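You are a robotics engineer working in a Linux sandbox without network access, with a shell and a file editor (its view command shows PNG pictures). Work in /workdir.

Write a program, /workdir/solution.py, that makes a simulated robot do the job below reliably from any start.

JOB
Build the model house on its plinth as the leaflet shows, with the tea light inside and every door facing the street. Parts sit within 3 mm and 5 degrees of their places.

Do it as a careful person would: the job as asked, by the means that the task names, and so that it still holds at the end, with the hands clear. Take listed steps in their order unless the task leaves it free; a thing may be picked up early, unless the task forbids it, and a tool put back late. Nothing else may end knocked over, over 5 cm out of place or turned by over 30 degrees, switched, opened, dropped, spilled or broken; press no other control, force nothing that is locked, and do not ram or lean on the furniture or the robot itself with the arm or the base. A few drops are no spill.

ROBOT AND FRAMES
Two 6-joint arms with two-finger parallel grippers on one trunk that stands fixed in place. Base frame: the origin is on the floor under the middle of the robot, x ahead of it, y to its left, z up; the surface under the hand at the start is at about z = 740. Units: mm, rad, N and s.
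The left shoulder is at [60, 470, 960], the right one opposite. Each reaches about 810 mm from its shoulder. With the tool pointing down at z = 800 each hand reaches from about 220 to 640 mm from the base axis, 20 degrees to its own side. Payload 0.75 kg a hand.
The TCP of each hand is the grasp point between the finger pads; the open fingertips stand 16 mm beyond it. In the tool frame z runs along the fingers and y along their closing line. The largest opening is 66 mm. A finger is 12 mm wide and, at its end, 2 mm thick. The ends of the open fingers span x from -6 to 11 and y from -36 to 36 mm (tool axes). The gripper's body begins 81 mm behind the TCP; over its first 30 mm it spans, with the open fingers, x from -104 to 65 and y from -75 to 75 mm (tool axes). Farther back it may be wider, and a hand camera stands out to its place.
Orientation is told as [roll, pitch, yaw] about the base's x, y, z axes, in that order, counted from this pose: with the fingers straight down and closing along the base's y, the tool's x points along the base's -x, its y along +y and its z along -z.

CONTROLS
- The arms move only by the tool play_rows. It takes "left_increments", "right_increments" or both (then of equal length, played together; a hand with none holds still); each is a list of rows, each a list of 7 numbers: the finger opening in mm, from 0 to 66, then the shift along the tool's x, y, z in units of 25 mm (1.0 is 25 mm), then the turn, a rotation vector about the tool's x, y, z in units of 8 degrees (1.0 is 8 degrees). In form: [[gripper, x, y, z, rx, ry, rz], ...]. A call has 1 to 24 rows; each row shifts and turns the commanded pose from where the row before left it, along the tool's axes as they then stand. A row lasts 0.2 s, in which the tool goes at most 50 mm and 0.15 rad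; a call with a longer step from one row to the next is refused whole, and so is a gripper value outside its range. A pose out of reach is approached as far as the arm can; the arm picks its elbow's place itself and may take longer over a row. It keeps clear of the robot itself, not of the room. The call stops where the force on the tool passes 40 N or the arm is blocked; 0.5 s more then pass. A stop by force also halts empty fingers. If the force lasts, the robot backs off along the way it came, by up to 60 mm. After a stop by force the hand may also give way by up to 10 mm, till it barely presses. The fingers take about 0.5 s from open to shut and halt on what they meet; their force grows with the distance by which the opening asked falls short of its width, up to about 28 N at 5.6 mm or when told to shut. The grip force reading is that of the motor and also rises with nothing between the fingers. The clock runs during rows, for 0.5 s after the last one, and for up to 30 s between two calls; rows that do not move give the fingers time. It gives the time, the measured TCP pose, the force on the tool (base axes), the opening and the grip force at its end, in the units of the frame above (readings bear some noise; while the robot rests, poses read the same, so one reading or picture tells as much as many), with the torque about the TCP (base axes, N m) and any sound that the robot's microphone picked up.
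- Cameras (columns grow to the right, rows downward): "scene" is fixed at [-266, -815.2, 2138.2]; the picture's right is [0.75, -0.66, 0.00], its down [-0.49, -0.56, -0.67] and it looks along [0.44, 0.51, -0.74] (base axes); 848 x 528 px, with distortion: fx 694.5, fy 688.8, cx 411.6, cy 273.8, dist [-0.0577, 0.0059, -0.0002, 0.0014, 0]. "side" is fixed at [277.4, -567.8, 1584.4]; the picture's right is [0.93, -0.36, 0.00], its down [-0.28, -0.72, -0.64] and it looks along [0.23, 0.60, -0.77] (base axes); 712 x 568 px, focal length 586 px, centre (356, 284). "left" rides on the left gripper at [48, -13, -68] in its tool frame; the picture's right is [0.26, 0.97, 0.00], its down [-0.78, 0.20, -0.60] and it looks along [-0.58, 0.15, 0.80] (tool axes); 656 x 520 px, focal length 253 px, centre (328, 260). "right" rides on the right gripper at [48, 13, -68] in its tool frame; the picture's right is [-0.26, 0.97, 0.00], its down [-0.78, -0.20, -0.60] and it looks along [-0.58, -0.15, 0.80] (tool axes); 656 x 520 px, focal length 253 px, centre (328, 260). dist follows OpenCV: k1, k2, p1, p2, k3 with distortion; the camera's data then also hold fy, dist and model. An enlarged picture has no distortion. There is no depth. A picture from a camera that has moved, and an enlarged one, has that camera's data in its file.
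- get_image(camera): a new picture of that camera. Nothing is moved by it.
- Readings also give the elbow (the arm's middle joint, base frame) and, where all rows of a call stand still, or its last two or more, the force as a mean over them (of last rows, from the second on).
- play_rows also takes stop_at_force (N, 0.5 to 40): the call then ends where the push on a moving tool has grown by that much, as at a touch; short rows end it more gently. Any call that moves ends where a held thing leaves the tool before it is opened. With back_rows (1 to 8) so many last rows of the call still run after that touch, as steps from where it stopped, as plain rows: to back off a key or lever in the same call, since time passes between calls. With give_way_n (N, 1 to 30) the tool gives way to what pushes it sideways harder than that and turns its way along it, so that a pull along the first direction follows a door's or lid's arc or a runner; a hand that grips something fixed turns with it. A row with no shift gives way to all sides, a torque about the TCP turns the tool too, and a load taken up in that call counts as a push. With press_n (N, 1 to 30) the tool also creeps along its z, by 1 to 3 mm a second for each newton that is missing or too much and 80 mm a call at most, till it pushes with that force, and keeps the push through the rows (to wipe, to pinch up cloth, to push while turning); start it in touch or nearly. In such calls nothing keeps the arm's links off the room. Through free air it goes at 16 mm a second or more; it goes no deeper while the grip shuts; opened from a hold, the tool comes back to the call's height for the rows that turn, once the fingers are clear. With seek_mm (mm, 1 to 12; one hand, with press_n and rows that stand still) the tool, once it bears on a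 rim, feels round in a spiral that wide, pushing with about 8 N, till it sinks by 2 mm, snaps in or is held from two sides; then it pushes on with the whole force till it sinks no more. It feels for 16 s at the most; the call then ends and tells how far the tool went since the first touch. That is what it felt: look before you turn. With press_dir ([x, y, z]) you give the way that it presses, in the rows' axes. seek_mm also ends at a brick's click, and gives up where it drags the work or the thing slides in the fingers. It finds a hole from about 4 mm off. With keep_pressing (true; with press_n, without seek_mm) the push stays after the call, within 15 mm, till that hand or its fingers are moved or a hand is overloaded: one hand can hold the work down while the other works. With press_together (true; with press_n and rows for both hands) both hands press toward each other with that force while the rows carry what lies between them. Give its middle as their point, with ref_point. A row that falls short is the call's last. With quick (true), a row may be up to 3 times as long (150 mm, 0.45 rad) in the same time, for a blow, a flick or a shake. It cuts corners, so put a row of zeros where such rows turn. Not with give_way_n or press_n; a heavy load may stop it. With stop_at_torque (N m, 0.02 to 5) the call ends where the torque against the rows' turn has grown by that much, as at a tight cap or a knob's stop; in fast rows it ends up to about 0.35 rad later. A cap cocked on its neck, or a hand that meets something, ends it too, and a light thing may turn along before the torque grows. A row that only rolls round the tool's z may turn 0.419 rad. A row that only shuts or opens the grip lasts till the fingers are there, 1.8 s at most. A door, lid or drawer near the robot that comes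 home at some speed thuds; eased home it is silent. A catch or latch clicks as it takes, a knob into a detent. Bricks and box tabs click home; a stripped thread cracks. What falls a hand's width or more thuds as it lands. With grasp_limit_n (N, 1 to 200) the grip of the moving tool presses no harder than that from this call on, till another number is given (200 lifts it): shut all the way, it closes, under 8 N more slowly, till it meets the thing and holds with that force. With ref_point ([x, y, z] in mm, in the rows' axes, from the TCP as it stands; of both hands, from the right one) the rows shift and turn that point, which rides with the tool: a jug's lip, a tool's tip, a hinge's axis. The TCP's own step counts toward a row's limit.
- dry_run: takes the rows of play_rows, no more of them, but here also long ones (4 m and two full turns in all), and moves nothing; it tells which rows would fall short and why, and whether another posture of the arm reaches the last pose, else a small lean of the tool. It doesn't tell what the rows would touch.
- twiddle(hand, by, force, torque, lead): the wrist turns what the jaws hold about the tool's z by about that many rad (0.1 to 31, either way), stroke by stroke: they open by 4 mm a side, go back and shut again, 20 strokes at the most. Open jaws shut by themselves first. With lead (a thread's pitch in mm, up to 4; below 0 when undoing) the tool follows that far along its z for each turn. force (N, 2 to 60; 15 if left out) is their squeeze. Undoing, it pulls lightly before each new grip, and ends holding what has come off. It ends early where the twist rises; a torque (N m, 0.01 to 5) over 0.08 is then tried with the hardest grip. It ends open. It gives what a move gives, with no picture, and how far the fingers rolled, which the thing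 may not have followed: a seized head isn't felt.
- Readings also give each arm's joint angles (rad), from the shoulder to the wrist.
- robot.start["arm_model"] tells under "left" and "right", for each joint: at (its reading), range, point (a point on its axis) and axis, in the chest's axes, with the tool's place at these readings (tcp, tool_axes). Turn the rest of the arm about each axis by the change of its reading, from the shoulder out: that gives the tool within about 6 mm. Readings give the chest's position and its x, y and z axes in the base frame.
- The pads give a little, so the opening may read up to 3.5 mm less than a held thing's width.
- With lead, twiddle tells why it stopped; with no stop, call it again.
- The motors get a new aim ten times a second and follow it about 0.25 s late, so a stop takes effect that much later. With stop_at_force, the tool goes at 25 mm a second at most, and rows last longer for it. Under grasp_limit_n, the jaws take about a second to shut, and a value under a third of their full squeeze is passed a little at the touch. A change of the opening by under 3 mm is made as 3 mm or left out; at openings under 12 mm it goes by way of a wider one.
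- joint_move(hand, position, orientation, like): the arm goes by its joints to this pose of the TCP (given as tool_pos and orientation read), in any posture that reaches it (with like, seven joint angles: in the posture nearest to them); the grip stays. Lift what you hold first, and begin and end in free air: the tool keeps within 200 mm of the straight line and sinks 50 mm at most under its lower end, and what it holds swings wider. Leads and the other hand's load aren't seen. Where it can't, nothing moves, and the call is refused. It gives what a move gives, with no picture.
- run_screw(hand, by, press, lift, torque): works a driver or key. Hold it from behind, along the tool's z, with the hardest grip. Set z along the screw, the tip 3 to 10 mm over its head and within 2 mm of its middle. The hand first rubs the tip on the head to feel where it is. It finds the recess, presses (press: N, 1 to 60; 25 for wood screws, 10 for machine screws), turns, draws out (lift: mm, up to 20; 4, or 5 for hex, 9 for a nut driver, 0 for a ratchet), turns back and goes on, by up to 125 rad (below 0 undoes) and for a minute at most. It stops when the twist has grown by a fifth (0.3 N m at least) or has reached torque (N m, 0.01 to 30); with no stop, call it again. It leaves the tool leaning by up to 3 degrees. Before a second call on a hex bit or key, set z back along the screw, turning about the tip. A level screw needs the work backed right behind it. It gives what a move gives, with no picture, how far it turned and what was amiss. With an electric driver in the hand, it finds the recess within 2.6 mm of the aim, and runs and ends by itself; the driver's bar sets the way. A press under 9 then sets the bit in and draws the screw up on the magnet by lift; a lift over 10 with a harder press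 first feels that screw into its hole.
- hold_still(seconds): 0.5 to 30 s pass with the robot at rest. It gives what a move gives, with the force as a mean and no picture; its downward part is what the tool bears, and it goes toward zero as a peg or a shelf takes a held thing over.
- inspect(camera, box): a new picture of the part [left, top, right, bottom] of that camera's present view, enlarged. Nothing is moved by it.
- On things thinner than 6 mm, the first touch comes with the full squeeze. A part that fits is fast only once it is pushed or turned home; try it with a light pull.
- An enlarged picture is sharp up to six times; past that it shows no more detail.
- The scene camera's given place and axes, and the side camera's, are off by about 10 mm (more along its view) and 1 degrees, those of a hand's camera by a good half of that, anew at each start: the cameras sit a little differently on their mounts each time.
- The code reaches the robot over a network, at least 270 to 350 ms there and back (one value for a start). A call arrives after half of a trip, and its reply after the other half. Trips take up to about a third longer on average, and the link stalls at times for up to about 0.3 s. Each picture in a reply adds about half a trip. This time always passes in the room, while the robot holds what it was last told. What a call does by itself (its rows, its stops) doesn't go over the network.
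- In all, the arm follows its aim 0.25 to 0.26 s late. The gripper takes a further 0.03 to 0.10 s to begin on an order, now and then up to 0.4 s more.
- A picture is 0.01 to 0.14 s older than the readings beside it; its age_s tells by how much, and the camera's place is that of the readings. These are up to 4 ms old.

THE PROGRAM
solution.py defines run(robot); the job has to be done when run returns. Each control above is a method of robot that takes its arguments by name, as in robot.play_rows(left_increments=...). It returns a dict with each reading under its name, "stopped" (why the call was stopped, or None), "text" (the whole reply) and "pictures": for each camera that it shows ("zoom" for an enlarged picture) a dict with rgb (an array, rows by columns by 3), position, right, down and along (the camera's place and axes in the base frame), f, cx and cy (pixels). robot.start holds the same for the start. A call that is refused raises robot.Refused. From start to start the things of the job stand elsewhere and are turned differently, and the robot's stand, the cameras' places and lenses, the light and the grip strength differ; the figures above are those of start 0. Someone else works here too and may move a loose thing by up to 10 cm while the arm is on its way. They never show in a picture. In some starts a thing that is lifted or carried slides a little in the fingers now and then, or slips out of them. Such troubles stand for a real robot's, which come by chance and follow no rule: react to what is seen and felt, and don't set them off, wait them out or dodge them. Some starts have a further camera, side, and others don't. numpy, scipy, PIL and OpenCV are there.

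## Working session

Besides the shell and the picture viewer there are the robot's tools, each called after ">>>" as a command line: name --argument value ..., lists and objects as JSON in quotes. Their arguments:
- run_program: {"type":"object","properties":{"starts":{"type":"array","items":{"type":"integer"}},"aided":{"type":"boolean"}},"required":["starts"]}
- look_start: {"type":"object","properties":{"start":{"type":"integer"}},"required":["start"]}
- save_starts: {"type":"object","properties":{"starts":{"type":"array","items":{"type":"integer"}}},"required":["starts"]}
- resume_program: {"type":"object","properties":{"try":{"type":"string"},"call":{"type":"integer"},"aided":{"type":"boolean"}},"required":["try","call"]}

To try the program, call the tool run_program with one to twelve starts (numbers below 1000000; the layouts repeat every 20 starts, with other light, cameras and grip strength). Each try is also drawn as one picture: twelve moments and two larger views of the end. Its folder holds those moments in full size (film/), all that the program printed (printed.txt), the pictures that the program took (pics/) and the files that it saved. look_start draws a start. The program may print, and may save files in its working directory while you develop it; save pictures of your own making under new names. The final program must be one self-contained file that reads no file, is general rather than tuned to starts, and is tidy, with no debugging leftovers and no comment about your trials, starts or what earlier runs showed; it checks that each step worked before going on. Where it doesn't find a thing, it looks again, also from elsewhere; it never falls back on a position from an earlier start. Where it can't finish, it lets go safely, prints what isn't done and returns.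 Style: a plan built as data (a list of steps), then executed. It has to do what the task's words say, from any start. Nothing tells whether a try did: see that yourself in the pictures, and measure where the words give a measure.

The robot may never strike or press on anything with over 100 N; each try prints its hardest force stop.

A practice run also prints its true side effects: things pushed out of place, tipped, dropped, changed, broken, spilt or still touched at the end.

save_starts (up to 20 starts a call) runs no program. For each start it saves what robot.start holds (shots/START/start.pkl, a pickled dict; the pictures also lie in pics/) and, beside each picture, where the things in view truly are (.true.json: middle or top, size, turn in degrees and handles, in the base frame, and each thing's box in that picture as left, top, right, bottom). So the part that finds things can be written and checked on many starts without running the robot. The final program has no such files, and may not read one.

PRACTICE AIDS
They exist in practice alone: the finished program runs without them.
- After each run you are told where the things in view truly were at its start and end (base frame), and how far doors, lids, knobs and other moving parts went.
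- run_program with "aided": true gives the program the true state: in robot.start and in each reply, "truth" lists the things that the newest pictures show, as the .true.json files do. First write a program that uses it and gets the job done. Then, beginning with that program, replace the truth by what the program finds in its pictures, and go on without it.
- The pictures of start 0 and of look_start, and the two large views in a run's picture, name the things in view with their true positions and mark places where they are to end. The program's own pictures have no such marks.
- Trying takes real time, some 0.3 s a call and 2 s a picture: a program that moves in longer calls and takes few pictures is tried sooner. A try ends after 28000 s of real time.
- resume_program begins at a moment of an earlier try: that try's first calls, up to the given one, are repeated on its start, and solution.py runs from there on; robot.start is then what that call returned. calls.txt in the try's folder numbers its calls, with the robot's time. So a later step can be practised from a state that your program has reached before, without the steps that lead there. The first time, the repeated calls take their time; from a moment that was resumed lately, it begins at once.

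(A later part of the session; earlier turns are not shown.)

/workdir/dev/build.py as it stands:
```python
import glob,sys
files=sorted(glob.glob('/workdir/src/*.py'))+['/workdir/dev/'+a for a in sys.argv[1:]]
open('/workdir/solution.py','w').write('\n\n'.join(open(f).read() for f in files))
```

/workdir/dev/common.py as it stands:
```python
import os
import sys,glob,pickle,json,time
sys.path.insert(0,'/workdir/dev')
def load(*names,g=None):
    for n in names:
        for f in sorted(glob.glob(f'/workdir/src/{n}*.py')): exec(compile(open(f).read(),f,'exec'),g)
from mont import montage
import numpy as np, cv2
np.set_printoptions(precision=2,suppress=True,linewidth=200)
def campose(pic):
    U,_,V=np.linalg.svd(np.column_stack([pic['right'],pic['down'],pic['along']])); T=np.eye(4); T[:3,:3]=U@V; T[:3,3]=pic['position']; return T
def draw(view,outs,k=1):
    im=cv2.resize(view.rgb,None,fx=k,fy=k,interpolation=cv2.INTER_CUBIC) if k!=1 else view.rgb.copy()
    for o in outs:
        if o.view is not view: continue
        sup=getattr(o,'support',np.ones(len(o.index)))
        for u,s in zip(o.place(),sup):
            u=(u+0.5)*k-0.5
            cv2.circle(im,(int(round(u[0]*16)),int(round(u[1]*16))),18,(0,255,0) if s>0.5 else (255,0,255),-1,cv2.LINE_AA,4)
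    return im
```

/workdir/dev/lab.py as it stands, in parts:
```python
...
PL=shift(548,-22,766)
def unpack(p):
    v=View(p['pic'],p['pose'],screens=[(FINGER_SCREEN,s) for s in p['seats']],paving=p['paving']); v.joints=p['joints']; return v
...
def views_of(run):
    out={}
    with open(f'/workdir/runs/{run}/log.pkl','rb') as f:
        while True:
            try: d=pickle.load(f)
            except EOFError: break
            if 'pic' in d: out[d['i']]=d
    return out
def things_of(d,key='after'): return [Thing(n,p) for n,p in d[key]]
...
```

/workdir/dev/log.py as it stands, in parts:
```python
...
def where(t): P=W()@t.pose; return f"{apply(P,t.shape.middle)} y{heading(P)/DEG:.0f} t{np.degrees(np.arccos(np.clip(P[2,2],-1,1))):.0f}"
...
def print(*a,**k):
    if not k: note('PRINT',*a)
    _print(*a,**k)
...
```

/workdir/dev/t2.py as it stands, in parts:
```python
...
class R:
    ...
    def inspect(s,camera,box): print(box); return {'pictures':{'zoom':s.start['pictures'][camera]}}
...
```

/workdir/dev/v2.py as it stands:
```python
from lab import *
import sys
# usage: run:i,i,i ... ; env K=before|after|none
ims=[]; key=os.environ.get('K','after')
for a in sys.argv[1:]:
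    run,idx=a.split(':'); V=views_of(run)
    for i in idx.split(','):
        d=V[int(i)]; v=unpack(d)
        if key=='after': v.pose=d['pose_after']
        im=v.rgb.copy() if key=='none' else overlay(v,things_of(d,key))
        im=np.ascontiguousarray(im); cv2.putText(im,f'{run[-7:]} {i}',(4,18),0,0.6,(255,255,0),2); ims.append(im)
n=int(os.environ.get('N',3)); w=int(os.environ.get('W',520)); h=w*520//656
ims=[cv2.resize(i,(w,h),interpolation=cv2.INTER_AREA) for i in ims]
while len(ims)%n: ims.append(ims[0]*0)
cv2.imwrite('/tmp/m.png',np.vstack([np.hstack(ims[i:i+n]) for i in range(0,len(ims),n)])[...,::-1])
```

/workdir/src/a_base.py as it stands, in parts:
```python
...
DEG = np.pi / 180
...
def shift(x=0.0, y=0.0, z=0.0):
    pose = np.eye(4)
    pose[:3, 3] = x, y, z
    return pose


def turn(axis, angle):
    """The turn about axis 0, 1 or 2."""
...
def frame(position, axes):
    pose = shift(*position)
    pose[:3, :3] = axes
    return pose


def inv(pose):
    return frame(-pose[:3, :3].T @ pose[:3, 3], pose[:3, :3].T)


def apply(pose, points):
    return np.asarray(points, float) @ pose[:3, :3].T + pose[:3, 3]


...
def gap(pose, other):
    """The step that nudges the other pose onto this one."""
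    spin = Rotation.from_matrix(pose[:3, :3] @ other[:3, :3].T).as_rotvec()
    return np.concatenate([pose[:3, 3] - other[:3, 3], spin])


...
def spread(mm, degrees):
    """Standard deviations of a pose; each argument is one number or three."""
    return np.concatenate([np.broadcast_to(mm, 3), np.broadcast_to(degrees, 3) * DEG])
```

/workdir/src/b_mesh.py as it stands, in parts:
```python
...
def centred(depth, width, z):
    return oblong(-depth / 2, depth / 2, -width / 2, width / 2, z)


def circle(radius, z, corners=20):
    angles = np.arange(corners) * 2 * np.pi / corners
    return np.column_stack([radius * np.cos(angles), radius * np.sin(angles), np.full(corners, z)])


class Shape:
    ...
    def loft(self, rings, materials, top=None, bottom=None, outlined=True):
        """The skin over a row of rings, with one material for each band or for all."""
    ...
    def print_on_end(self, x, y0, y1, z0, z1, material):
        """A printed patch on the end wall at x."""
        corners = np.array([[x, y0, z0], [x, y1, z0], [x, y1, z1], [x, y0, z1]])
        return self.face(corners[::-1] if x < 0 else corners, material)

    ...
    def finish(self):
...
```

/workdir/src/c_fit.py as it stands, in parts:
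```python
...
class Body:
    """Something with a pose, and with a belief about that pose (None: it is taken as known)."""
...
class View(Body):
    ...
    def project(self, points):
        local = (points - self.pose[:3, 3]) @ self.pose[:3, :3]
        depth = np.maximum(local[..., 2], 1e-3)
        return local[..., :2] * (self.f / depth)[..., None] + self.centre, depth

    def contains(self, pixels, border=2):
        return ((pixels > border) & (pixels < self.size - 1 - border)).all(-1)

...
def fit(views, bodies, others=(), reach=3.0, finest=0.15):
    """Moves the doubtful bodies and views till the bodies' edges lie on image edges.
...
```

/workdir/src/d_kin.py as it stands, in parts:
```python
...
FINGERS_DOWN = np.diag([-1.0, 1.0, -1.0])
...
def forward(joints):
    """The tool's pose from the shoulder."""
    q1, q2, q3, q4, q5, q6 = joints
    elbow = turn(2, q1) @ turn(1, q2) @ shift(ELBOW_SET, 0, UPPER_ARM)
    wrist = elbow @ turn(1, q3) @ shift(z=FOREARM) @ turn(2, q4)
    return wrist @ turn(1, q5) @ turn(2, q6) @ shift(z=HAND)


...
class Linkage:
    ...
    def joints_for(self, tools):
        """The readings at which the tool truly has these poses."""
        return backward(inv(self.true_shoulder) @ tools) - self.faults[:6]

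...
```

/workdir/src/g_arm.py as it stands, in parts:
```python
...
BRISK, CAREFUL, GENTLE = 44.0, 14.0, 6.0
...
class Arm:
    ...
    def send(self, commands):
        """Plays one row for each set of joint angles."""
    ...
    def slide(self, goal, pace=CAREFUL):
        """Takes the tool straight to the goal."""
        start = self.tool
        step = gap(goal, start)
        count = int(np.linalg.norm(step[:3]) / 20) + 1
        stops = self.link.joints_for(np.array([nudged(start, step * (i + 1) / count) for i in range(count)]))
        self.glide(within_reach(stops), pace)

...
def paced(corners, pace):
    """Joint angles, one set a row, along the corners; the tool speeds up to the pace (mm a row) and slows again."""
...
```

```bash
cd /workdir; cat > dev/x2.py <<'E'
import pickle
def jac(q): return np.column_stack([gap(forward(q+e*1e-5),forward(q))/1e-5 for e in np.eye(6)])
class A1(Arm):
    H=np.array([4.5,0,6,0,0,0])*1e-3; TH=np.array([.5,2,2.5,0,0,0])*1e-3; mode='plain'; centre=True; R=1.0
    def anchor(s): s.command=s.joints; s.bias=np.zeros(6); s.P=100.; s.way=np.zeros(6)
    def half(s): return s.H+[0,2.25e-5*np.hypot(*forward(s.joints)[:2,3]),0,0,0,0]
    def glide(s,stops,pace,fine=False):
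        corners,here,h=[s.command],s.joints,s.half(); start=here
        for stop in stops:
            way=np.sign(stop-here)*(np.abs(stop-here)>s.TH)
            if s.mode=='down' and pace==GENTLE and way[1]<0: way[1]=0
            lead=way if s.centre else np.where(way!=0,way,s.way)
            if s.mode=='down' and pace==GENTLE and way[1]==0: lead=lead.copy(); lead[1]=0.7
            stop=np.where(way!=0,stop,here)
            corners+=[here-s.bias+lead*h,stop-s.bias+lead*h]; here=stop; s.way=lead
        s.send(paced(corners,pace)); s.learn(way,h,np.abs(s.joints-start).max())
    def learn(s,way,h,moved):
        lag=s.joints-s.command; s.P+=0.1+(moved/0.06)**2; K=s.P/(s.P+s.R); s.P*=1-K
        obs=np.where(way!=0,lag+way*h,np.clip(s.bias,lag-h,lag+h)); s.bias=s.bias+K*(obs-s.bias)
    def hover(s,goal): s.slide(goal,GENTLE)
class A1b(A1): centre=False
class A1c(A1): H=np.array([4.5,0,8,2,2.5,3])*1e-3
class A2(A1): mode='down'
class A3(A1):
    def hover(s,goal):
        g=s.link.joints_for(goal)-s.bias; h=s.half()*[1,1,-1.3,0,0,0]; start=s.joints
        s.send([g+a*h for a in np.repeat(np.linspace(1.4,.6,8)*(-1)**np.arange(8),2)]+[g]); s.learn(np.ones(6),0,np.abs(s.joints-start).max())
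class A4(A1):
    def ways(s,goal):
        w=np.sign(s.link.joints_for(shift(z=-5)@goal)-s.link.joints_for(goal)); w[0]=1; return w
    def hover(s,goal):
        w=s.w=s.ways(goal); h=s.half(); q=s.link.joints_for(goal); start=s.joints; g=q-s.bias+w*h
        s.send(paced([s.command,g-w*(2*h+[4e-3,8e-3,10e-3,0,0,0])],12).tolist()*1 and [*paced([s.command,g-w*(2*h+[4e-3,8e-3,10e-3,0,0,0])],12),g-w*(2*h+[4e-3,8e-3,10e-3,0,0,0]),*paced([g-w*(2*h+[4e-3,8e-3,10e-3,0,0,0]),g],8)])
        s.learn(w,h,np.abs(s.joints-start).max()); s.q=q
    def descend(s,goal):
        s.send(paced([s.command,s.link.joints_for(goal)-s.bias+s.w*s.half()],GENTLE))
class A0(Arm):
    def hover(s,goal): s.slide(goal,GENTLE)
def run(robot):
    LOG=[]; rng=np.random.default_rng(int(abs(robot.start['right_tool_pos'][0])*10))
    def pose(x,y,z,p,yaw=0): return shift(x,y,z)@turn(2,yaw*DEG)@turn(1,-p*DEG)@frame([0,0,0],FINGERS_DOWN)
    last=Arm(robot,'right')
    for rep in range(6):
      for k,P in enumerate([pose(555,-22,830,45),pose(545,-22,930,60),pose(590,-260,850,25)]):
        for cls in A0,A1,A1b,A1c,A2,A3,A4:
            arm=cls(robot,'right'); arm.joints=last.joints; arm.anchor(); arm.command=last.command; last=arm
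            if cls is A0: arm.lag+=arm.joints-arm.command
            else: arm.bias=arm.joints-arm.command
            try:
                arm.glide([arm.link.joints_for(shift(-40,rng.normal()*30,90)@P),arm.link.joints_for(shift(z=50)@P)],BRISK)
                arm.slide(shift(z=20)@P); G=shift(*rng.normal(size=3)*1.5)@P; E=[]
                err=lambda g: gap(arm.tool,g)
                arm.hover(shift(z=6)@G); E.append(err(shift(z=6)@G))
                for i in range(3):
                    if np.hypot(*E[-1][:2])<0.8: break
                    z=6 if cls in (A3,A4) else np.clip(err(G)[2],4,8)
                    arm.hover(shift(z=z)@G); E.append(err(shift(z=z)@G))
                D=[]
                for z in 0,-6:
                    (arm.descend if cls is A4 else lambda g: arm.slide(g,GENTLE))(shift(z=z)@G); D.append(err(shift(z=z)@G))
                LOG.append((cls.__name__,k,np.array(E),np.array(D)))
            except Mishap as m: print(m)
    pickle.dump(LOG,open('log.pkl','wb'))
E
python3 dev/build.py x2.py; cat > dev/x2a.py <<'E'
from lab import *
L=sum((pickle.load(open(f,'rb')) for f in glob.glob(f'runs/{sys.argv[1]}_start*/log.pkl')),[])
rms=lambda a: np.sqrt((np.array(a)**2).mean(0))
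for n in dict.fromkeys(l[0] for l in L):
    for ks in [(0,1,2)]+([(0,),(1,),(2,)] if len(sys.argv)>2 else []):
        S=[l for l in L if l[0]==n and l[1] in ks]; lat=lambda e:np.hypot(e[0],e[1])
        print(f'{n:4s}',ks if len(ks)==1 else '',len(S),'tries %.1f'%np.mean([len(l[2]) for l in S]),'first lat,z',rms([[lat(l[2][0]),l[2][0][2]] for l in S]),'later',rms([[lat(e),e[2]] for l in S for e in l[2][1:]]),'d1',rms([[lat(l[3][0]),l[3][0][2]] for l in S]),'d2',rms([[lat(l[3][1]),l[3][1][2]] for l in S]),'max d1 %.1f'%max(lat(l[3][0]) for l in S),'ang %.2f'%(rms([np.linalg.norm(l[3][0][3:]) for l in S])/DEG))
E
```

```text
(no output)
```

>>> run_program --starts '[1,2]'

```text
start 1: the program ran to its end; ended at 1679 s after 818 calls; force stops 0; side effects: none; picture: runs/011_start1/film.png
truly, at the start (base frame, mm): tea light middle [522.0, 197.0, 766.0], turned 23.0 degrees; shop storey middle [667.0, 112.0, 769.0], turned 123.0 degrees; teal storey middle [595.0, 215.0, 771.0], turned -91.0 degrees; pink storey middle [568.0, 337.0, 771.0], turned 164.0 degrees; flower trough middle [451.0, 281.0, 763.0], turned 26.0 degrees; flower trough middle [440.0, 373.0, 751.0], turned 17.0 degrees; balcony floor middle [667.0, -161.0, 759.0], turned -65.0 degrees; balcony floor middle [601.0, -262.0, 760.0], turned -90.0 degrees; roof terrace middle [513.0, -350.0, 758.0], turned -90.0 degrees; stair hut middle [455.0, -183.0, 770.0], turned -94.0 degrees; water tank middle [543.0, -162.0, 769.0], turned -102.0 degrees; street lamp middle [623.0, -347.0, 811.0], turned -90.0 degrees; balcony board middle [558.0, -262.0, 752.0], turned -90.0 degrees; street plinth middle [548.0, -22.0, 757.0], turned -90.0 degrees; storey board middle [550.0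, 216.0, 744.0], turned -91.0 degrees; checked napkin middle [573.0, -484.0, 764.0], its own corners [[555.0, -579.0, 751.0], [615.0, -478.0, 740.0], [524.0, -388.0, 740.0], [470.0, -527.0, 741.0]], 24% lying open
truly, at the end (base frame, mm): tea light middle [522.0, 197.0, 766.0], turned 23.0 degrees; shop storey middle [667.0, 112.0, 769.0], turned 123.0 degrees; teal storey middle [595.0, 215.0, 771.0], turned -91.0 degrees; pink storey middle [568.0, 337.0, 771.0], turned 164.0 degrees; flower trough middle [451.0, 281.0, 763.0], turned 26.0 degrees; flower trough middle [440.0, 373.0, 751.0], turned 17.0 degrees; balcony floor middle [667.0, -161.0, 759.0], turned -65.0 degrees; balcony floor middle [539.0, -226.0, 760.0], turned -89.0 degrees; roof terrace middle [513.0, -350.0, 758.0], turned -90.0 degrees; stair hut middle [455.0, -183.0, 770.0], turned -94.0 degrees; water tank middle [543.0, -162.0, 769.0], turned -102.0 degrees; street lamp middle [623.0, -347.0, 811.0], turned -90.0 degrees; balcony board middle [558.0, -262.0, 752.0], turned -90.0 degrees; checked napkin middle [573.0, -484.0, 764.0], its own corners [[554.0, -579.0, 751.0], [615.0, -478.0, 740.0], [524.0, -388.0, 740.0], [470.0, -527.0, 741.0]], 24% lying open; street plinth middle [548.0, -22.0, 757.0], turned -90.0 degrees; model house leaflet middle [838.0, -22.0, 873.0], turned -90.0 degrees
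the right arm stopped: out of reach

start 2: the program ran to its end; ended at 1635 s after 842 calls; force stops 0; side effects: none; picture: runs/011_start2/film.png
truly, at the start (base frame, mm): tea light middle [521.0, 162.0, 766.0], turned 60.0 degrees; shop storey middle [643.0, 174.0, 771.0], turned 140.0 degrees; teal storey middle [447.0, 308.0, 771.0], turned -109.0 degrees; pink storey middle [597.0, 363.0, 769.0], turned 95.0 degrees; flower trough middle [561.0, 274.0, 763.0], turned 129.0 degrees; flower trough middle [663.0, 285.0, 762.0], turned 42.0 degrees; balcony floor middle [599.0, -161.0, 760.0], turned 32.0 degrees; balcony floor middle [661.0, -286.0, 760.0], turned 91.0 degrees; roof terrace middle [513.0, -350.0, 758.0], turned -90.0 degrees; stair hut middle [470.0, -123.0, 767.0], turned -92.0 degrees; water tank middle [558.0, -271.0, 769.0], turned -62.0 degrees; street lamp middle [623.0, -347.0, 811.0], turned -90.0 degrees; storey board middle [553.0, 223.0, 744.0], turned -89.0 degrees; orange t-shirt middle [559.0, 506.0, 772.0], its own corners (two of the hem, then the upper outer ends) [[563.0, 427.0, 741.0], [555.0, 499.0, 741.0], [657.0, 555.0, 741.0], [482.0, 451.0, 741.0]], the middle of its top edge [581.0, 590.0, 745.0], 20% lying open; street plinth middle [548.0, -22.0, 757.0], turned -90.0 degrees; balcony board middle [558.0, -262.0, 752.0], turned -90.0 degrees
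truly, at the end (base frame, mm): tea light middle [521.0, 162.0, 766.0], turned 60.0 degrees; shop storey middle [643.0, 174.0, 771.0], turned 140.0 degrees; teal storey middle [447.0, 308.0, 771.0], turned -109.0 degrees; pink storey middle [597.0, 363.0, 769.0], turned 95.0 degrees; flower trough middle [561.0, 274.0, 763.0], turned 129.0 degrees; flower trough middle [663.0, 285.0, 762.0], turned 42.0 degrees; balcony floor middle [599.0, -161.0, 760.0], turned 32.0 degrees; balcony floor middle [661.0, -286.0, 760.0], turned 91.0 degrees; roof terrace middle [513.0, -350.0, 758.0], turned -90.0 degrees; stair hut middle [470.0, -123.0, 767.0], turned -92.0 degrees; water tank middle [511.0, -226.0, 769.0], turned -63.0 degrees; street lamp middle [623.0, -347.0, 811.0], turned -90.0 degrees; balcony board middle [558.0, -262.0, 752.0], turned -90.0 degrees; checked napkin middle [573.0, -484.0, 764.0], its own corners [[551.0, -581.0, 757.0], [617.0, -478.0, 740.0], [524.0, -388.0, 740.0], [470.0, -526.0, 741.0]], 24% lying open; street plinth middle [548.0, -22.0, 757.0], turned -90.0 degrees; storey board middle [553.0, 223.0, 744.0], turned -89.0 degrees
```

```bash
cd /workdir; python3 dev/x2a.py 011 | sed 's/  */ /g'
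```

```text
A0 36 tries 2.5 first lat,z [2.17 2.02] later [1.47 2.43] d1 [1.74 2.56] d2 [1.39 1.96] max d1 3.8 ang 0.52
A1 36 tries 2.7 first lat,z [1.62 1.49] later [1.19 1.13] d1 [0.95 1.4 ] d2 [0.92 1.5 ] max d1 1.8 ang 0.37
A1b 36 tries 3.0 first lat,z [1.92 1.33] later [1.31 1.81] d1 [1.09 1.75] d2 [1.09 1.83] max d1 3.1 ang 0.40
A1c 35 tries 2.3 first lat,z [1.51 1.3 ] later [1.25 1.71] d1 [1.14 1.48] d2 [0.89 1.29] max d1 2.8 ang 0.35
A2 36 tries 2.3 first lat,z [1.68 1.37] later [1.01 2.03] d1 [0.98 1.89] d2 [0.98 1.58] max d1 2.0 ang 0.39
A3 36 tries 2.8 first lat,z [1.87 1.66] later [1.34 1.92] d1 [0.96 1.5 ] d2 [0.87 1.27] max d1 2.0 ang 0.32
A4 36 tries 2.7 first lat,z [1.56 1.35] later [1.04 1.18] d1 [1.02 1.31] d2 [1.15 1.23] max d1 2.3 ang 0.35
```

```bash
cd /workdir
cat > dev/v3.py <<'E'
from lab import *
V=views_of('009_start10')
print(V[42]['truth'][0])
for i in (40,41,42,43,60,61,62,64,65,66):
    d=V[i]; pl=dict(d['after'])['plinth']; W=PL@inv(pl)
    tr=[t for t in d['truth'] or [] if 'trough' in t['name']]
    est=[apply(W@p,[0,0,15.5]) for n,p in d['after'] if n=='trough']
    print(i,[(t['centre'],t['yaw'],t.get('tilt')) for t in tr],est[-1], [(t['centre']) for t in d['truth'] if 'floor' in t['name']])
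print({t['name']:t['size'] for d in V.values() for t in d['truth'] or []})
E
python3 dev/v3.py; K=none N=4 W=400 python3 dev/v2.py 009_start10:38,40,47,50,71,77,18,68 009_start0:55,54,46,19
```

```text
{'name': 'tea light', 'centre': [571.0, -22.0, 784.0], 'size': [30.0, 30.0, 36.0], 'yaw': 176.0, 'tilt': 0, 'foot_top_z': [766.0, 802.0]}
40 [([511.0, -22.0, 861.0], 91.0, 0), ([459.0, 349.0, 763.0], 81.0, 0)] [511.07 -21.75 864.26] [[571.0, -153.0, 760.0], [557.0, -23.0, 817.0]]
41 [([508.0, -20.0, 853.0], 90.0, 4), ([459.0, 349.0, 763.0], 81.0, 0)] [507.57 -22.67 856.65] [[571.0, -153.0, 760.0], [557.0, -22.0, 817.0]]
42 [([509.0, -15.0, 856.0], 91.0, 4), ([459.0, 349.0, 763.0], 81.0, 0)] [508.19 -16.3  856.89] [[571.0, -153.0, 760.0], [557.0, -22.0, 817.0]]
43 [([517.0, -21.0, 832.0], 90.0, 0), ([459.0, 349.0, 763.0], 81.0, 0)] [517.18 -21.75 832.73] [[571.0, -153.0, 760.0], [557.0, -21.0, 817.0]]
60 [([517.0, -21.0, 832.0], 90.0, 0), ([511.0, -19.0, 911.0], -91.0, 4)] [509.77 -18.14 911.47] [[556.0, -21.0, 868.0], [557.0, -22.0, 817.0]]
61 [([519.0, -20.0, 832.0], 90.0, 0), ([510.0, -22.0, 907.0], -91.0, 5)] [508.1  -21.93 906.95] [[559.0, -21.0, 868.0], [559.0, -21.0, 817.0]]
62 [([519.0, -21.0, 832.0], 89.0, 0), ([520.0, -21.0, 883.0], -93.0, 0)] [519.01 -20.43 883.88] [[559.0, -22.0, 868.0], [558.0, -22.0, 817.0]]
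64 [([518.0, -20.0, 832.0], 89.0, 0), ([513.0, -21.0, 908.0], -90.0, 3)] [511.31 -19.97 909.51] [[559.0, -22.0, 868.0], [558.0, -22.0, 817.0]]
65 [([519.0, -20.0, 832.0], 89.0, 0), ([510.0, -17.0, 907.0], -91.0, 2)] [507.86 -16.54 908.09] [[559.0, -22.0, 868.0], [558.0, -22.0, 817.0]]
66 [([518.0, -20.0, 832.0], 89.0, 0), ([518.0, -19.0, 883.0], -92.0, 0)] [518.13 -19.4  883.37] [[559.0, -22.0, 868.0], [558.0, -22.0, 817.0]]Traceback (most recent call last):
  File "/workdir/dev/v3.py", line 9, in <module>
    print({t['name']:t['size'] for d in V.values() for t in d['truth'] or []})
                     ~^^^^^^^^
KeyError: 'size'
```

View /tmp/m.png

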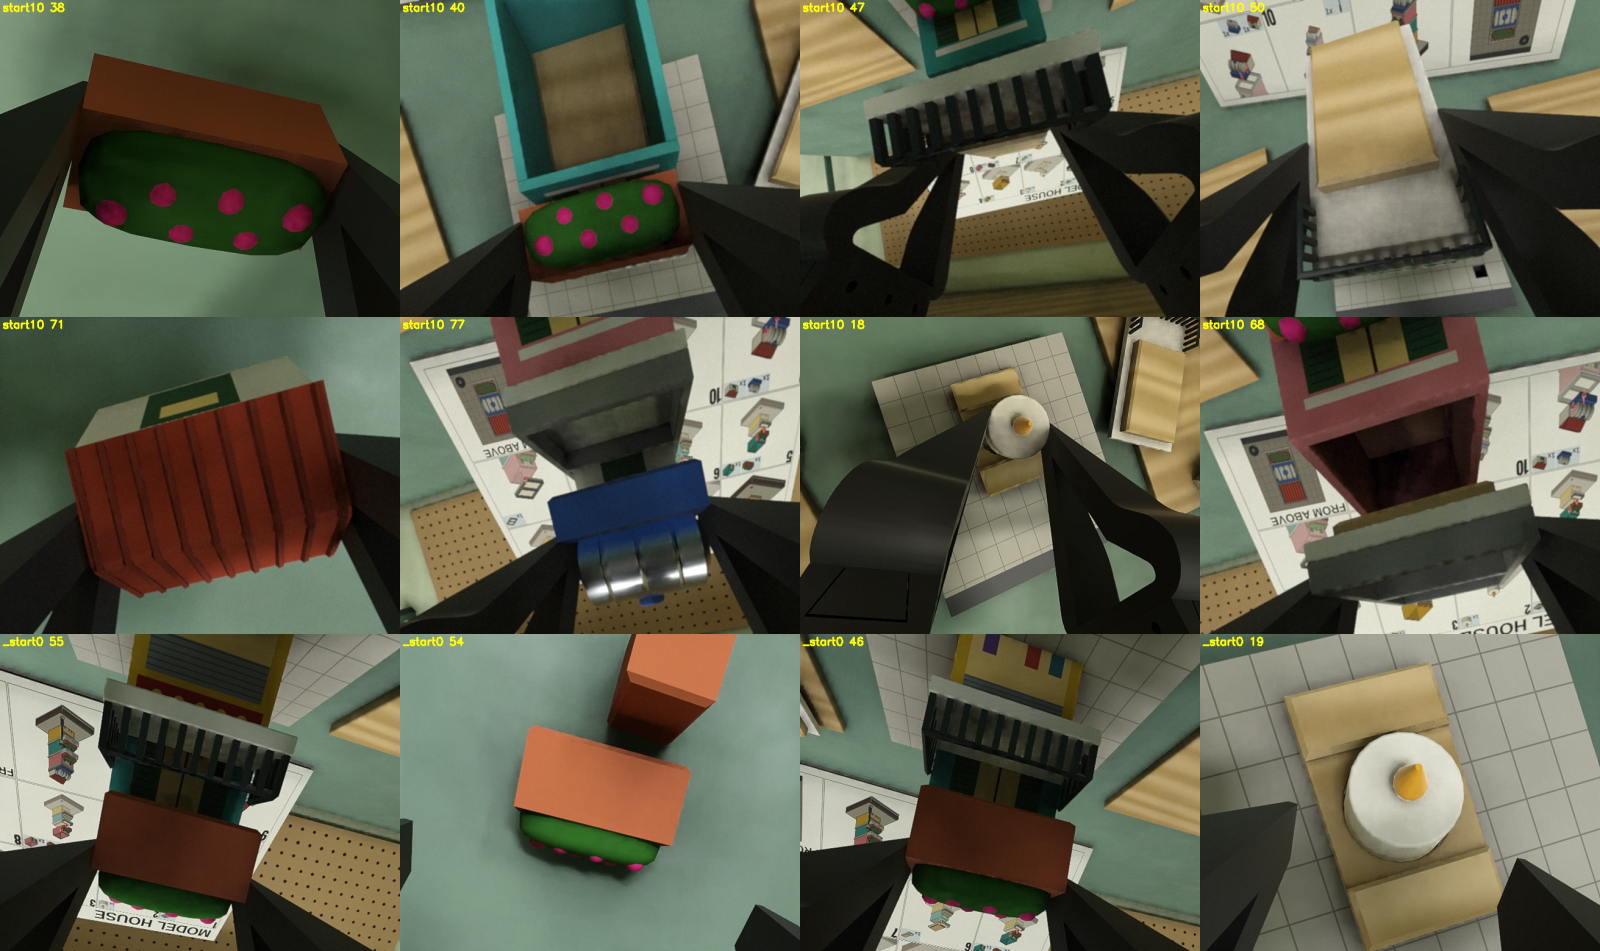

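```bash
cd /workdir; cat > dev/v3.py <<'E'
from lab import *
V=views_of(sys.argv[1]); last={}
for i,d in V.items():
    out=[]
    for t in d['truth'] or []:
        c=t['centre']
        if abs(c[1]+22)<8 and 495<c[0]<600:
            key=(t['name'],round(c[2]/30)); val=(int(c[0]),int(c[1]),int(c[2]),int(t['yaw']),t.get('tilt'))
            if last.get(key)!=val and not (d['held'] and key not in last): out.append(f"{t['name'][:6]}{val}".replace(' ',''))
            last[key]=val
    if out: print(i,*out)
print({t['name']:t.get('size') for d in V.values() for t in d['truth'] or []})
E
python3 dev/v3.py 009_start10 | cut -c1-700
```

```text
1 street(548,-22,757,-90,0)
19 teali(570,-25,814,175,2)
20 teali(569,-26,815,176,3)
21 teali(569,-21,808,176,2)
22 teali(571,-22,784,176,0)
27 shops(570,-22,789,-90,0)
30 balcon(557,-23,818,-90,0)
35 teals(569,-23,840,-90,0) balcon(557,-23,817,-90,0)
41 teals(569,-21,840,-90,0) balcon(557,-22,817,-90,0)
42 teals(570,-22,840,-90,0) flower(509,-15,856,91,4)
43 teals(569,-21,840,-90,0) flower(517,-21,832,90,0) balcon(557,-21,817,-90,0)
48 teals(570,-22,840,-91,0) flower(518,-21,832,89,0) balcon(558,-22,868,-91,0) balcon(558,-22,817,-91,0)
50 teals(570,-21,840,-91,0) flower(518,-20,832,89,0) balcon(555,-20,886,-90,1)
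51 teals(569,-21,840,-90,0) flower(518,-20,832,90,0) balcon(557,-21,868,-90,0) balcon(558,-21,817,-90,0)
56 pinks(568,-21,891,-90,0) flower(517,-21,832,90,0) balcon(556,-21,868,-90,0) balcon(557,-22,817,-90,0)
61 teals(571,-21,840,-90,0) pinks(571,-21,891,-91,0) flower(519,-20,832,90,0) flower(510,-22,907,-91,5) balcon(559,-21,868,-91,0) balcon(559,-21,817,-90,0)
62 shops(570,-22,789,-91,0) teals(571,-22,840,-92,0) pinks(571,-22,891,-92,0) flower(519,-21,832,89,0) flower(520,-21,883,-93,0) balcon(559,-22,868,-92,0) balcon(558,-22,817,-91,0)
64 pinks(571,-23,891,-92,0) flower(518,-20,832,89,0) flower(513,-21,908,-90,3)
65 pinks(571,-22,891,-92,0) flower(519,-20,832,89,0) flower(510,-17,907,-91,2)
66 flower(518,-20,832,89,0) flower(518,-19,883,-92,0)
69 pinks(570,-22,891,-93,0) flower(519,-19,883,-92,0) rooft(571,-22,917,-93,0)
74 pinks(571,-22,891,-93,0) rooft(571,-21,917,-92,0) stair(591,-24,959,-92,1)
75 rooft(571,-22,917,-93,0) stair(592,-23,940,-93,0)
78 flower(519,-20,832,89,0) water(544,-22,964,-91,1)
79 shops(570,-22,789,-90,0) teals(571,-22,840,-91,0) pinks(571,-22,891,-92,0) rooft(572,-22,917,-92,0) stair(592,-22,940,-91,0) water(552,-21,940,-92,0)
82 flower(519,-20,883,-92,0) rooft(571,-23,917,-92,0) stair(592,-23,940,-91,0) water(546,-19,967,-92,1)
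83 flower(519,-19,883,-92,0) balcon(559,-21,868,-92,0) rooft(571,-22,917,-92,0) stair(592,-22,940,-92,0) water(551,-21,940,-92,0)
{'tea light': [30.0, 30.0, 36.0], 'shop storey': [50.0, 80.0, 46.0], 'teal storey': [50.0, 80.0, 46.0], 'pink storey': [50.0, 80.0, 46.0], 'flower trough': [46.0, 21.0, 31.0], 'balcony floor': [54.0, 108.0, 23.0], 'roof terrace': [54.0, 84.0, 19.0], 'stair hut': [49.0, 39.0, 43.0], 'water tank': [47.0, 37.0, 42.0], 'street lamp': [21.0, 21.0, 121.0], 'street plinth': [130.0, 150.0, 34.0], 'balcony board': [260.0, 210.0, 24.0], 'storey board': [260.0, 210.0, 8.0], 'orange t-shirt': None, 'model house leaflet': [420.0, 193.0, 265.0], 'checked napkin': None}
```

```bash
cd /workdir; cat > dev/fd2.py <<'E'
from lab import *
def samples(name,runs,skip=()):
    out=[]
    for run in runs:
        for i,d in views_of(run).items():
            if (run,i) in skip: continue
            v=unpack(d); v.pose=d['pose_after']; T=things_of(d)
            for t in T:
                if t.name==name and v.f>380:
                    px,dep=v.project(t.middle)
                    if 50<dep<190 and v.contains(px,90): out.append((f'{run[-2:]}:{i}',v,t.pose,[o for o in T if o is not t and o.name!='surround' and np.linalg.norm(o.middle-t.middle)<130]))
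    return out
def score(shape,S,update=False):
    sc=[]
    for k,(tag,v,pose,others) in enumerate(S):
        b=Body(shape,pose,spread(3,4)); o=fit([v],[b],others,1.2 if update else 0.6,0.2)
        sc.append(np.concatenate([x.support for x in o]).mean() if o else 0)
        if update: S[k]=(tag,v,b.pose,others)
    return np.array(sc)
def tune(build,P,S,steps=(0.8,0.4,0.2),fixed=()):
    mk=lambda P: build(**P).finish()
    sc=score(mk(P),S,True); S[:]=[s for s,x in zip(S,sc) if x>0.55]; print(len(S),'views',sc.round(2))
    for st in steps:
        best=score(mk(P),S,True).mean(); best=score(mk(P),S).mean()
        for k in P:
            if k in fixed: continue
            for sg in (1,-1):
                moved=False
                for _ in range(4):
                    Q={**P,k:round(P[k]+sg*st*(0.2 if k=='e' else 1),2)}; s=score(mk(Q),S).mean()
                    if s>best+5e-4: best,P,moved=s,Q,True
                    else: break
                if moved: break
        print(round(best,3),P,flush=True)
    return P
def show(shape,S,n=8):
    ims=[]
    for tag,v,pose,others in S[::max(1,len(S)//n)][:n]:
        b=Body(shape,pose,spread(3,4)); o=fit([v],[b],others,0.8,0.2); px=v.project(apply(b.pose,shape.corners))[0]; c=(px.min(0)+px.max(0))/2; h=(px.max(0)-px.min(0)).max()/2+15
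        im=draw(v,o,2); M=np.array([[200/h/2,0,200-c[0]*200/h],[0,200/h/2,200-c[1]*200/h]]); ims.append(cv2.warpAffine(im,M,(400,400),flags=cv2.INTER_AREA))
    while len(ims)%4: ims.append(ims[0]*0)
    return np.vstack([np.hstack(ims[i:i+4]) for i in range(0,len(ims),4)])[...,::-1]
RUNS=['009_start0','009_start10']
def footed(d,w,h,c): return [centred(d-2*c,w-2*c,0),centred(d,w,c),centred(d,w,h)]
def trough(D=21.3,H=21.7,c=1.4,a=9.3,b=20.8,e=0.6,z1=25.5,s1=0.4,z2=28,s2=2.2,z3=29.3,s3=5):
    sh=Shape().loft(footed(D,46,H,c),'clay',top='clay',bottom='clay'); ring=np.sign(circle(1,0,16))*np.abs(circle(1,0,16))**e
    return sh.loft([ring*[a-s,b-s,0]+[0,0,z] for s,z in ((0,H),(s1,z1),(s2,z2),(s3,z3))],'leaf',top='leaf')
def tank(D=36.7,H=14,c=1.4,zc=26.1,r=14,l=20,l2=23.7,r2=3,rc=5,top=42.2):
    sh=Shape().loft(footed(D,46.8,H,c),'blue',top='blue',bottom='blue'); drum=shift(z=zc)@turn(0,np.pi/2)
    sh.loft([apply(drum,circle(q,z)) for q,z in ((r2,-l2),(r,-l),(r,l),(r2,l2))],'steel',top='steel',bottom='steel')
    return sh.loft([circle(rc,zc+r-1,10),circle(rc,top,10)],'blue',top='blue')
def hut(D=36.7,H=29.5,c=1.4,d2=38.7,w2=47.5,h2=30.5,top=42.7,dw=9.6,dz0=2.5,dz=26.5,ww=6.3,wz0=15.7,wz=23.6):
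    sh=Shape().loft(footed(D,46.8,H,c),'white',bottom='white'); sh.loft([centred(d2,w2,H),centred(d2,w2,h2),centred(2,w2,top)],'red','red','red')
    return sh.print_on_end(-D/2-.1,-dw,dw,dz0,dz,'green').print_on_end(-D/2-.2,-ww,ww,wz0,wz,'cream')
def tea(c=1.2,H=18.6,H2=19.8,r2=13.8,f0=2.5,f1=4.4,z1=25.2,f2=.8):
    sh=Shape().loft([circle(15-c,0,24),circle(15,c,24),circle(15,H,24),circle(r2,H2,24)],'white',top='white',bottom='white')
    return sh.loft([circle(r,z,10) for r,z in ((f0,H2),(f1,z1),(f2,36))],'flame',top='flame')
if __name__=='__main__':
    import inspect
    for a in sys.argv[1:]:
        f=globals()[a]; S=samples({'tea':'tea light'}.get(a,a),RUNS,{('009_start0',48),('009_start0',56),('009_start10',79)})[:16]
        P=tune(f,{k:p.default for k,p in inspect.signature(f).parameters.items()},S,(0.7,0.3)); cv2.imwrite(f'/tmp/{a}.png',show(f(**P).finish(),S,4))
E
(OMP_NUM_THREADS=1 timeout 560 python3 dev/fd2.py trough tea > /tmp/o1 2>&1 &  OMP_NUM_THREADS=1 timeout 560 python3 dev/fd2.py tank hut > /tmp/o2 2>&1; wait); cat /tmp/o1 /tmp/o2; python3 -c "
import cv2,numpy as np; cv2.imwrite('/tmp/m.png',np.vstack([cv2.imread(f'/tmp/{a}.png') for a in ('trough','tea','tank','hut')]))"
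```

```text
16 views [0.76 0.71 0.73 0.73 0.8  0.81 0.8  0.75 0.71 0.78 0.76 0.77 0.78 0.77 0.78 0.71]
0.787 {'D': 20.6, 'H': 21.0, 'c': 1.4, 'a': 9.3, 'b': 21.5, 'e': 0.6, 'z1': 25.5, 's1': 0.4, 'z2': 28, 's2': 2.2, 'z3': 30.0, 's3': 5.7}
0.817 {'D': 21.2, 'H': 21.0, 'c': 1.1, 'a': 9.3, 'b': 21.5, 'e': 0.6, 'z1': 25.8, 's1': 0.4, 'z2': 28.6, 's2': 2.2, 'z3': 30.3, 's3': 5.7}
7 views [0.55 0.69 0.64 0.   0.   0.   0.   0.58 0.69 0.67 0.61 0.   0.   0.   0.  ]
0.812 {'c': -0.2, 'H': 19.3, 'H2': 19.8, 'r2': 13.8, 'f0': 1.8, 'f1': 4.4, 'z1': 25.2, 'f2': 0.8}
0.817 {'c': -0.2, 'H': 19.9, 'H2': 19.8, 'r2': 13.8, 'f0': 1.8, 'f1': 4.4, 'z1': 25.2, 'f2': 0.5}
7 views [0.79 0.81 0.79 0.78 0.77 0.8  0.76]
0.809 {'D': 36.0, 'H': 14, 'c': 1.4, 'zc': 26.1, 'r': 14, 'l': 20, 'l2': 24.4, 'r2': 2.3, 'rc': 5, 'top': 42.2}
0.814 {'D': 36.0, 'H': 14, 'c': 1.4, 'zc': 26.1, 'r': 14, 'l': 20, 'l2': 24.7, 'r2': 2.6, 'rc': 5, 'top': 42.2}
8 views [0.84 0.8  0.72 0.74 0.75 0.75 0.73 0.5  0.73]
0.799 {'D': 36.7, 'H': 30.2, 'c': 1.4, 'd2': 39.4, 'w2': 48.2, 'h2': 29.8, 'top': 42.7, 'dw': 9.6, 'dz0': 1.8, 'dz': 26.5, 'ww': 6.3, 'wz0': 15.7, 'wz': 23.6}
0.799 {'D': 37.0, 'H': 30.2, 'c': 1.4, 'd2': 39.4, 'w2': 48.2, 'h2': 29.8, 'top': 43.0, 'dw': 9.6, 'dz0': 1.8, 'dz': 26.5, 'ww': 6.3, 'wz0': 16.0, 'wz': 23.6}
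```

View /tmp/m.png

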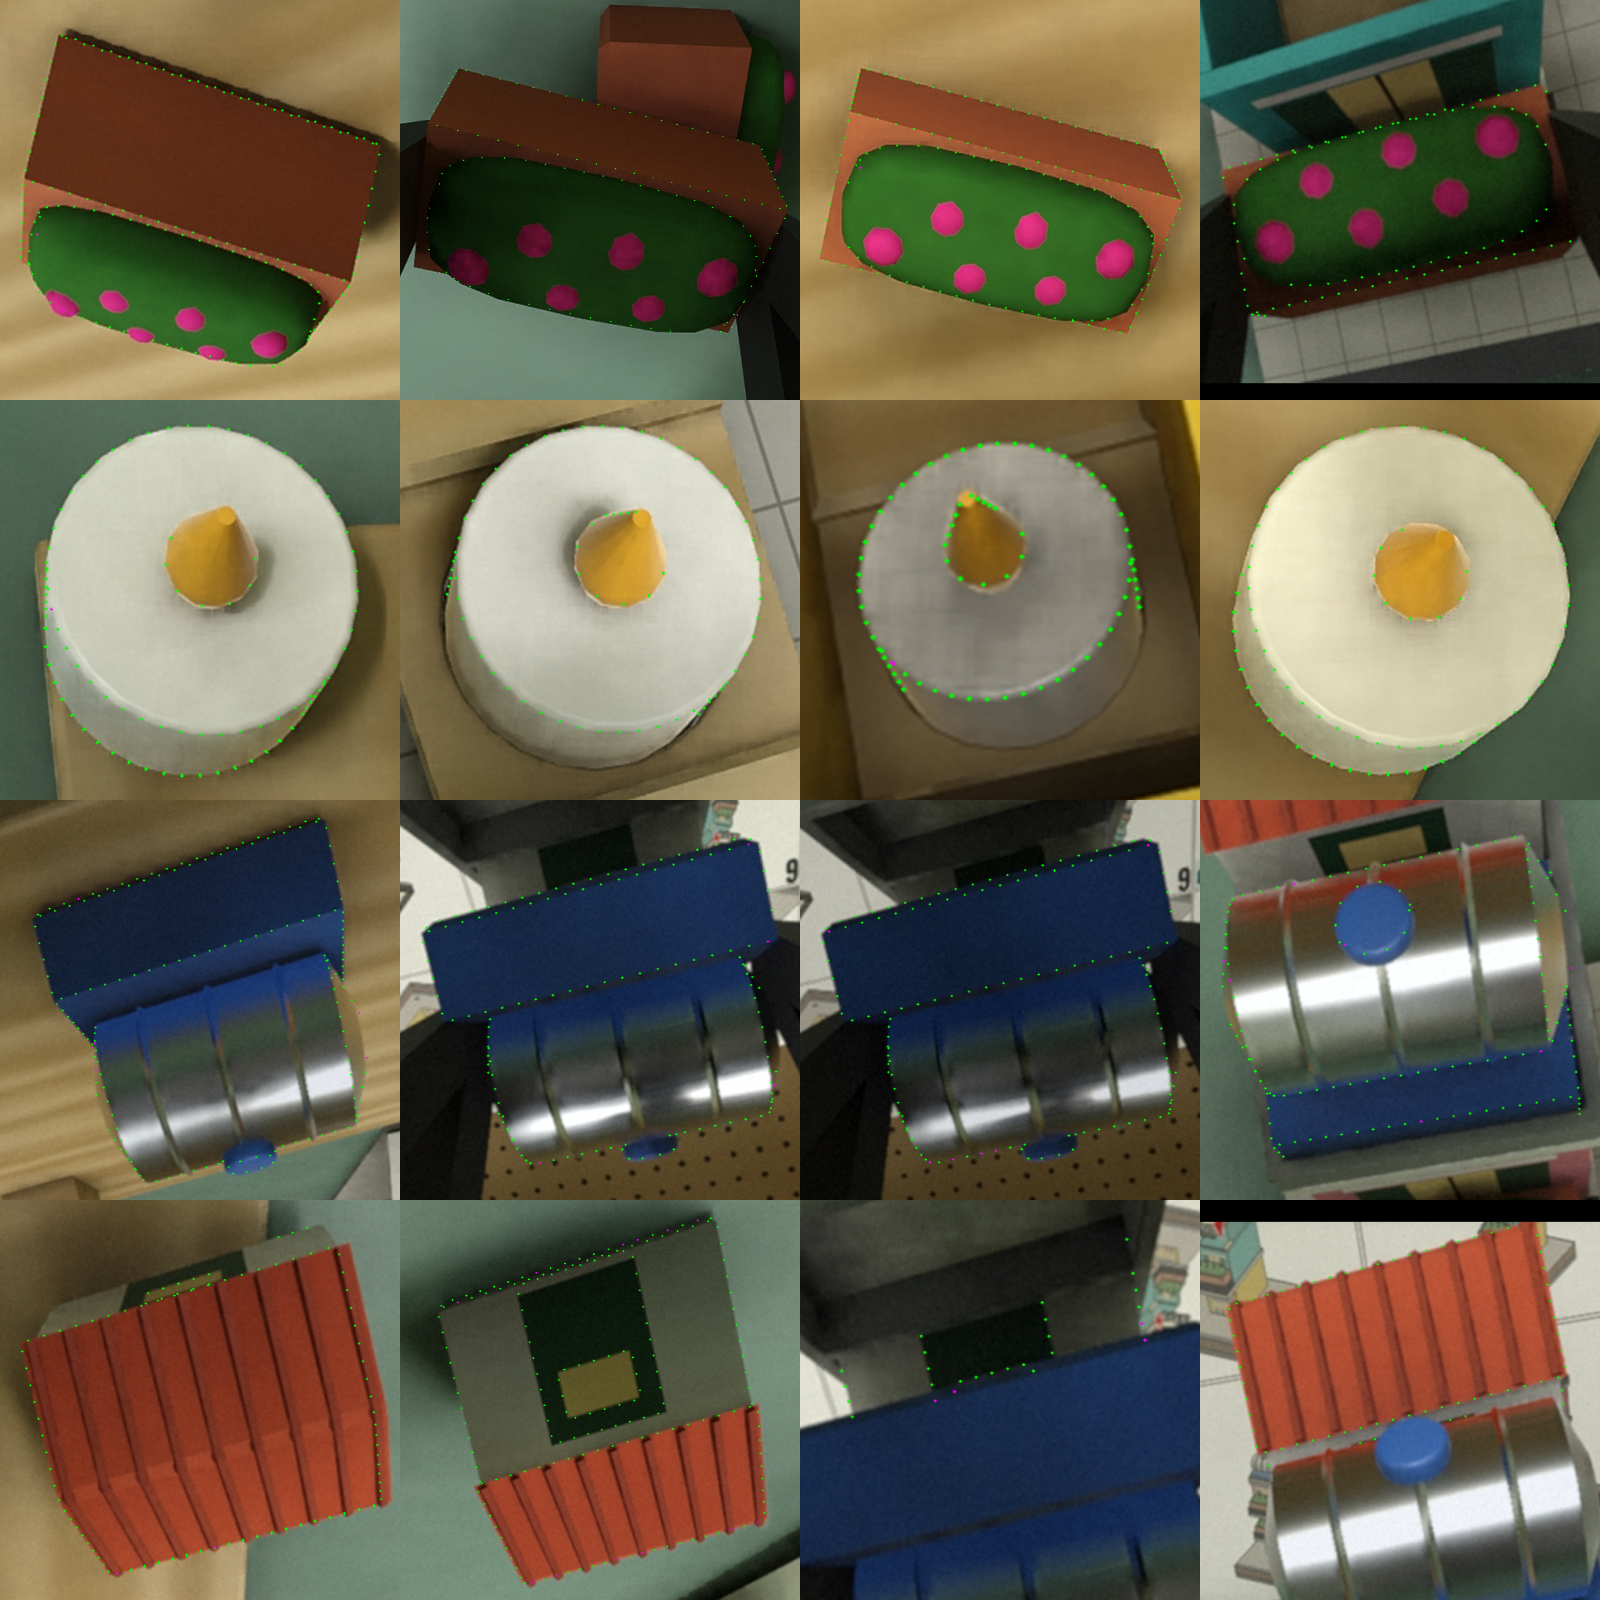

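```bash
cd /workdir; cat > dev/v4.py <<'E'
from lab import *
for run,name,lo,hi in (('009_start10','flower trough',14,37),('009_start0','shop storey',14,21)):
    for i,d in views_of(run).items():
        if lo<=i<=hi: print(run[-2:],i,d['hand'],[t['centre'] for t in d['truth'] or [] if t['name']==name and t['centre'][1]<300],end=' | ')
    print()
E
python3 dev/v4.py; cat dev/d3.py dev/p1.py
```

```text
10 14 left [[465.0, 229.0, 763.0]] | 10 15 left [[465.0, 229.0, 763.0]] | 10 16 left [[465.0, 229.0, 763.0]] | 10 17 left [[496.0, 269.0, 763.0]] | 10 18 left [[496.0, 269.0, 763.0]] | 10 19 left [[496.0, 269.0, 763.0]] | 10 20 left [[496.0, 269.0, 763.0]] | 10 21 left [[496.0, 269.0, 763.0]] | 10 22 left [[496.0, 269.0, 763.0]] | 10 23 left [[496.0, 269.0, 763.0]] | 10 24 left [[496.0, 269.0, 763.0]] | 10 25 right [[496.0, 269.0, 763.0]] | 10 26 right [[496.0, 269.0, 763.0]] | 10 27 right [[496.0, 269.0, 763.0]] | 10 28 right [[496.0, 269.0, 763.0]] | 10 29 right [[496.0, 269.0, 763.0]] | 10 30 right [[496.0, 269.0, 763.0]] | 10 31 left [[496.0, 269.0, 763.0]] | 10 32 left [[496.0, 269.0, 763.0]] | 10 33 right [[496.0, 269.0, 763.0]] | 10 34 right [[496.0, 269.0, 763.0]] | 10 35 right [[496.0, 269.0, 763.0]] | 10 36 left [[496.0, 269.0, 763.0]] | 10 37 left [[496.0, 269.0, 763.0]] | 
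t0 14 left [[574.0, 116.0, 771.0]] | t0 15 left [[574.0, 116.0, 771.0]] | t0 16 left [[574.0, 116.0, 771.0]] | t0 17 left [[574.0, 116.0, 771.0]] | t0 18 left [[574.0, 116.0, 771.0]] | t0 19 left [[574.0, 116.0, 771.0]] | t0 20 left [[519.0, 146.0, 771.0]] | t0 21 left [[519.0, 146.0, 771.0]] | 
from lab import *
for d in sys.argv[1:]:
    s=int(d.split('start')[1]); pl,A,F=pickle.load(open(f'runs/{d}/log.pkl','rb')); T=truth(s); W=PL@inv(pl); t0=time.time()
    site=Site({}); site.plinth=Thing('plinth',pl); site.fixtures=[site.plinth,Thing('surround',pl)]
    areas=[Area([unpack(p) for p in V],lo,hi) for V,lo,hi in A]
    m=site.census(KIT,areas)+site.census(['board']*2,areas); out=[]
    for t in site.things[2:]:
        P=W@t.pose; mid=apply(P,t.shape.middle); tr=min([x for x in T if x.name==t.name],key=lambda x:np.linalg.norm(x.middle-mid))
        dd=displacement(t.kind,P,tr.pose); tilt=np.degrees(np.arccos(P[2,2]))
        bad=np.linalg.norm(mid-tr.centre)>4 or abs(tilt-tr.tilt)>5 or (tr.tilt<3 and dd>6)
        out.append(f'{t.name[:5]} {t.colour:.2f}/{t.edges:.2f}'+(f' BAD({mid-tr.centre} d{dd:.0f} tilt {tilt:.0f}/{tr.tilt})' if bad else ''))
    print(s,f'{time.time()-t0:.0f}s missing',m,', '.join(out))
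    montage([overlay(v,site.things) for a in areas for v in a.views],f'/tmp/c{s}.png',3,1,rot=False)
from lab import *
st=pickle.load(open('shots/0/start.pkl','rb'))
class R: start=st
def scene(s):
    T=truth(s); site=Site({h:Arm(R,h) for h in('right','left')}); site.unexplored=[]; site.plinth=Thing('plinth',PL)
    site.fixtures=[site.plinth,Thing('surround',PL)]+[t for t in T if t.name in('board','holder')]; site.parts=[t for t in T if t.kind.pinches]
    for t in site.parts:
        if t.tilt>60: t.pose=shift(*t.centre)@turn(2,heading(t.pose))@turn(1,np.pi/2)@shift(*-t.shape.middle)
        elif t.tilt>3:
            b=min([x for x in T if x.name=='board'],key=lambda b:abs(b.middle[1]-t.middle[1])); d=(t.middle-b.middle)/[105,130,1e9]; o=np.eye(3)[np.abs(d).argmax()]*np.sign(d[np.abs(d).argmax()])
            t.pose=shift(*t.middle)@nudged(np.eye(4),np.r_[0,0,0,np.cross(Z,o)*t.tilt*DEG])@shift(*-t.middle)@t.pose
    import os
    if os.path.exists(f'dev/scene{s}.pkl'): site.parts=[Thing(*x) for x in pickle.load(open(f'dev/scene{s}.pkl','rb'))]
    return site
if __name__=='__main__':
  for s in map(int,sys.argv[1:]):
    site=scene(s); built={'plinth':site.plinth}; out=[]; t0=time.time()
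    for step in STEPS:
        goal=built[step.on].pose@shift(*step.seat); loose=[t for t in site.parts if t.name==step.part and t not in built.values()]
        if not loose: out.append(step.part+':absent'); t=Thing(step.part,goal); site.parts.append(t); built[step.title]=t; continue
        P=[(plan_transfer(site,t,[goal@w for w in twins(t.kind)]),t) for t in loose]; tr,t=min(P,key=lambda p:p[0].cost if p[0] else 1e9); txt=step.part[:4]+(f'{tr.cost:.0f}' if tr else '')
        while tr:
            a,b=t.pose@tr.grasp.tool,tr.pose@tr.grasp.tool; f=lambda T:f"{np.degrees(np.arccos(-T[2,2])):.0f}{'^' if T[2,0]>0 else 'v'}"
            txt+=f' {tr.arm.hand[0].upper()}{tr.grasp.width:.0f}:{f(a)}'+(f'~{tr.skew/DEG:.0f}' if tr.skew else '')+(f'>{f(b)}' if f(a)!=f(b) else ''); t.pose=tr.pose
            if tr.final: break
            tr=plan_transfer(site,t,[goal@w for w in twins(t.kind)])
        else: txt+=' NONE'
        t.pose=goal; built[step.title]=t; out.append(txt)
    print(s,f'{time.time()-t0:.0f}s',' | '.join(out),flush=True)
```

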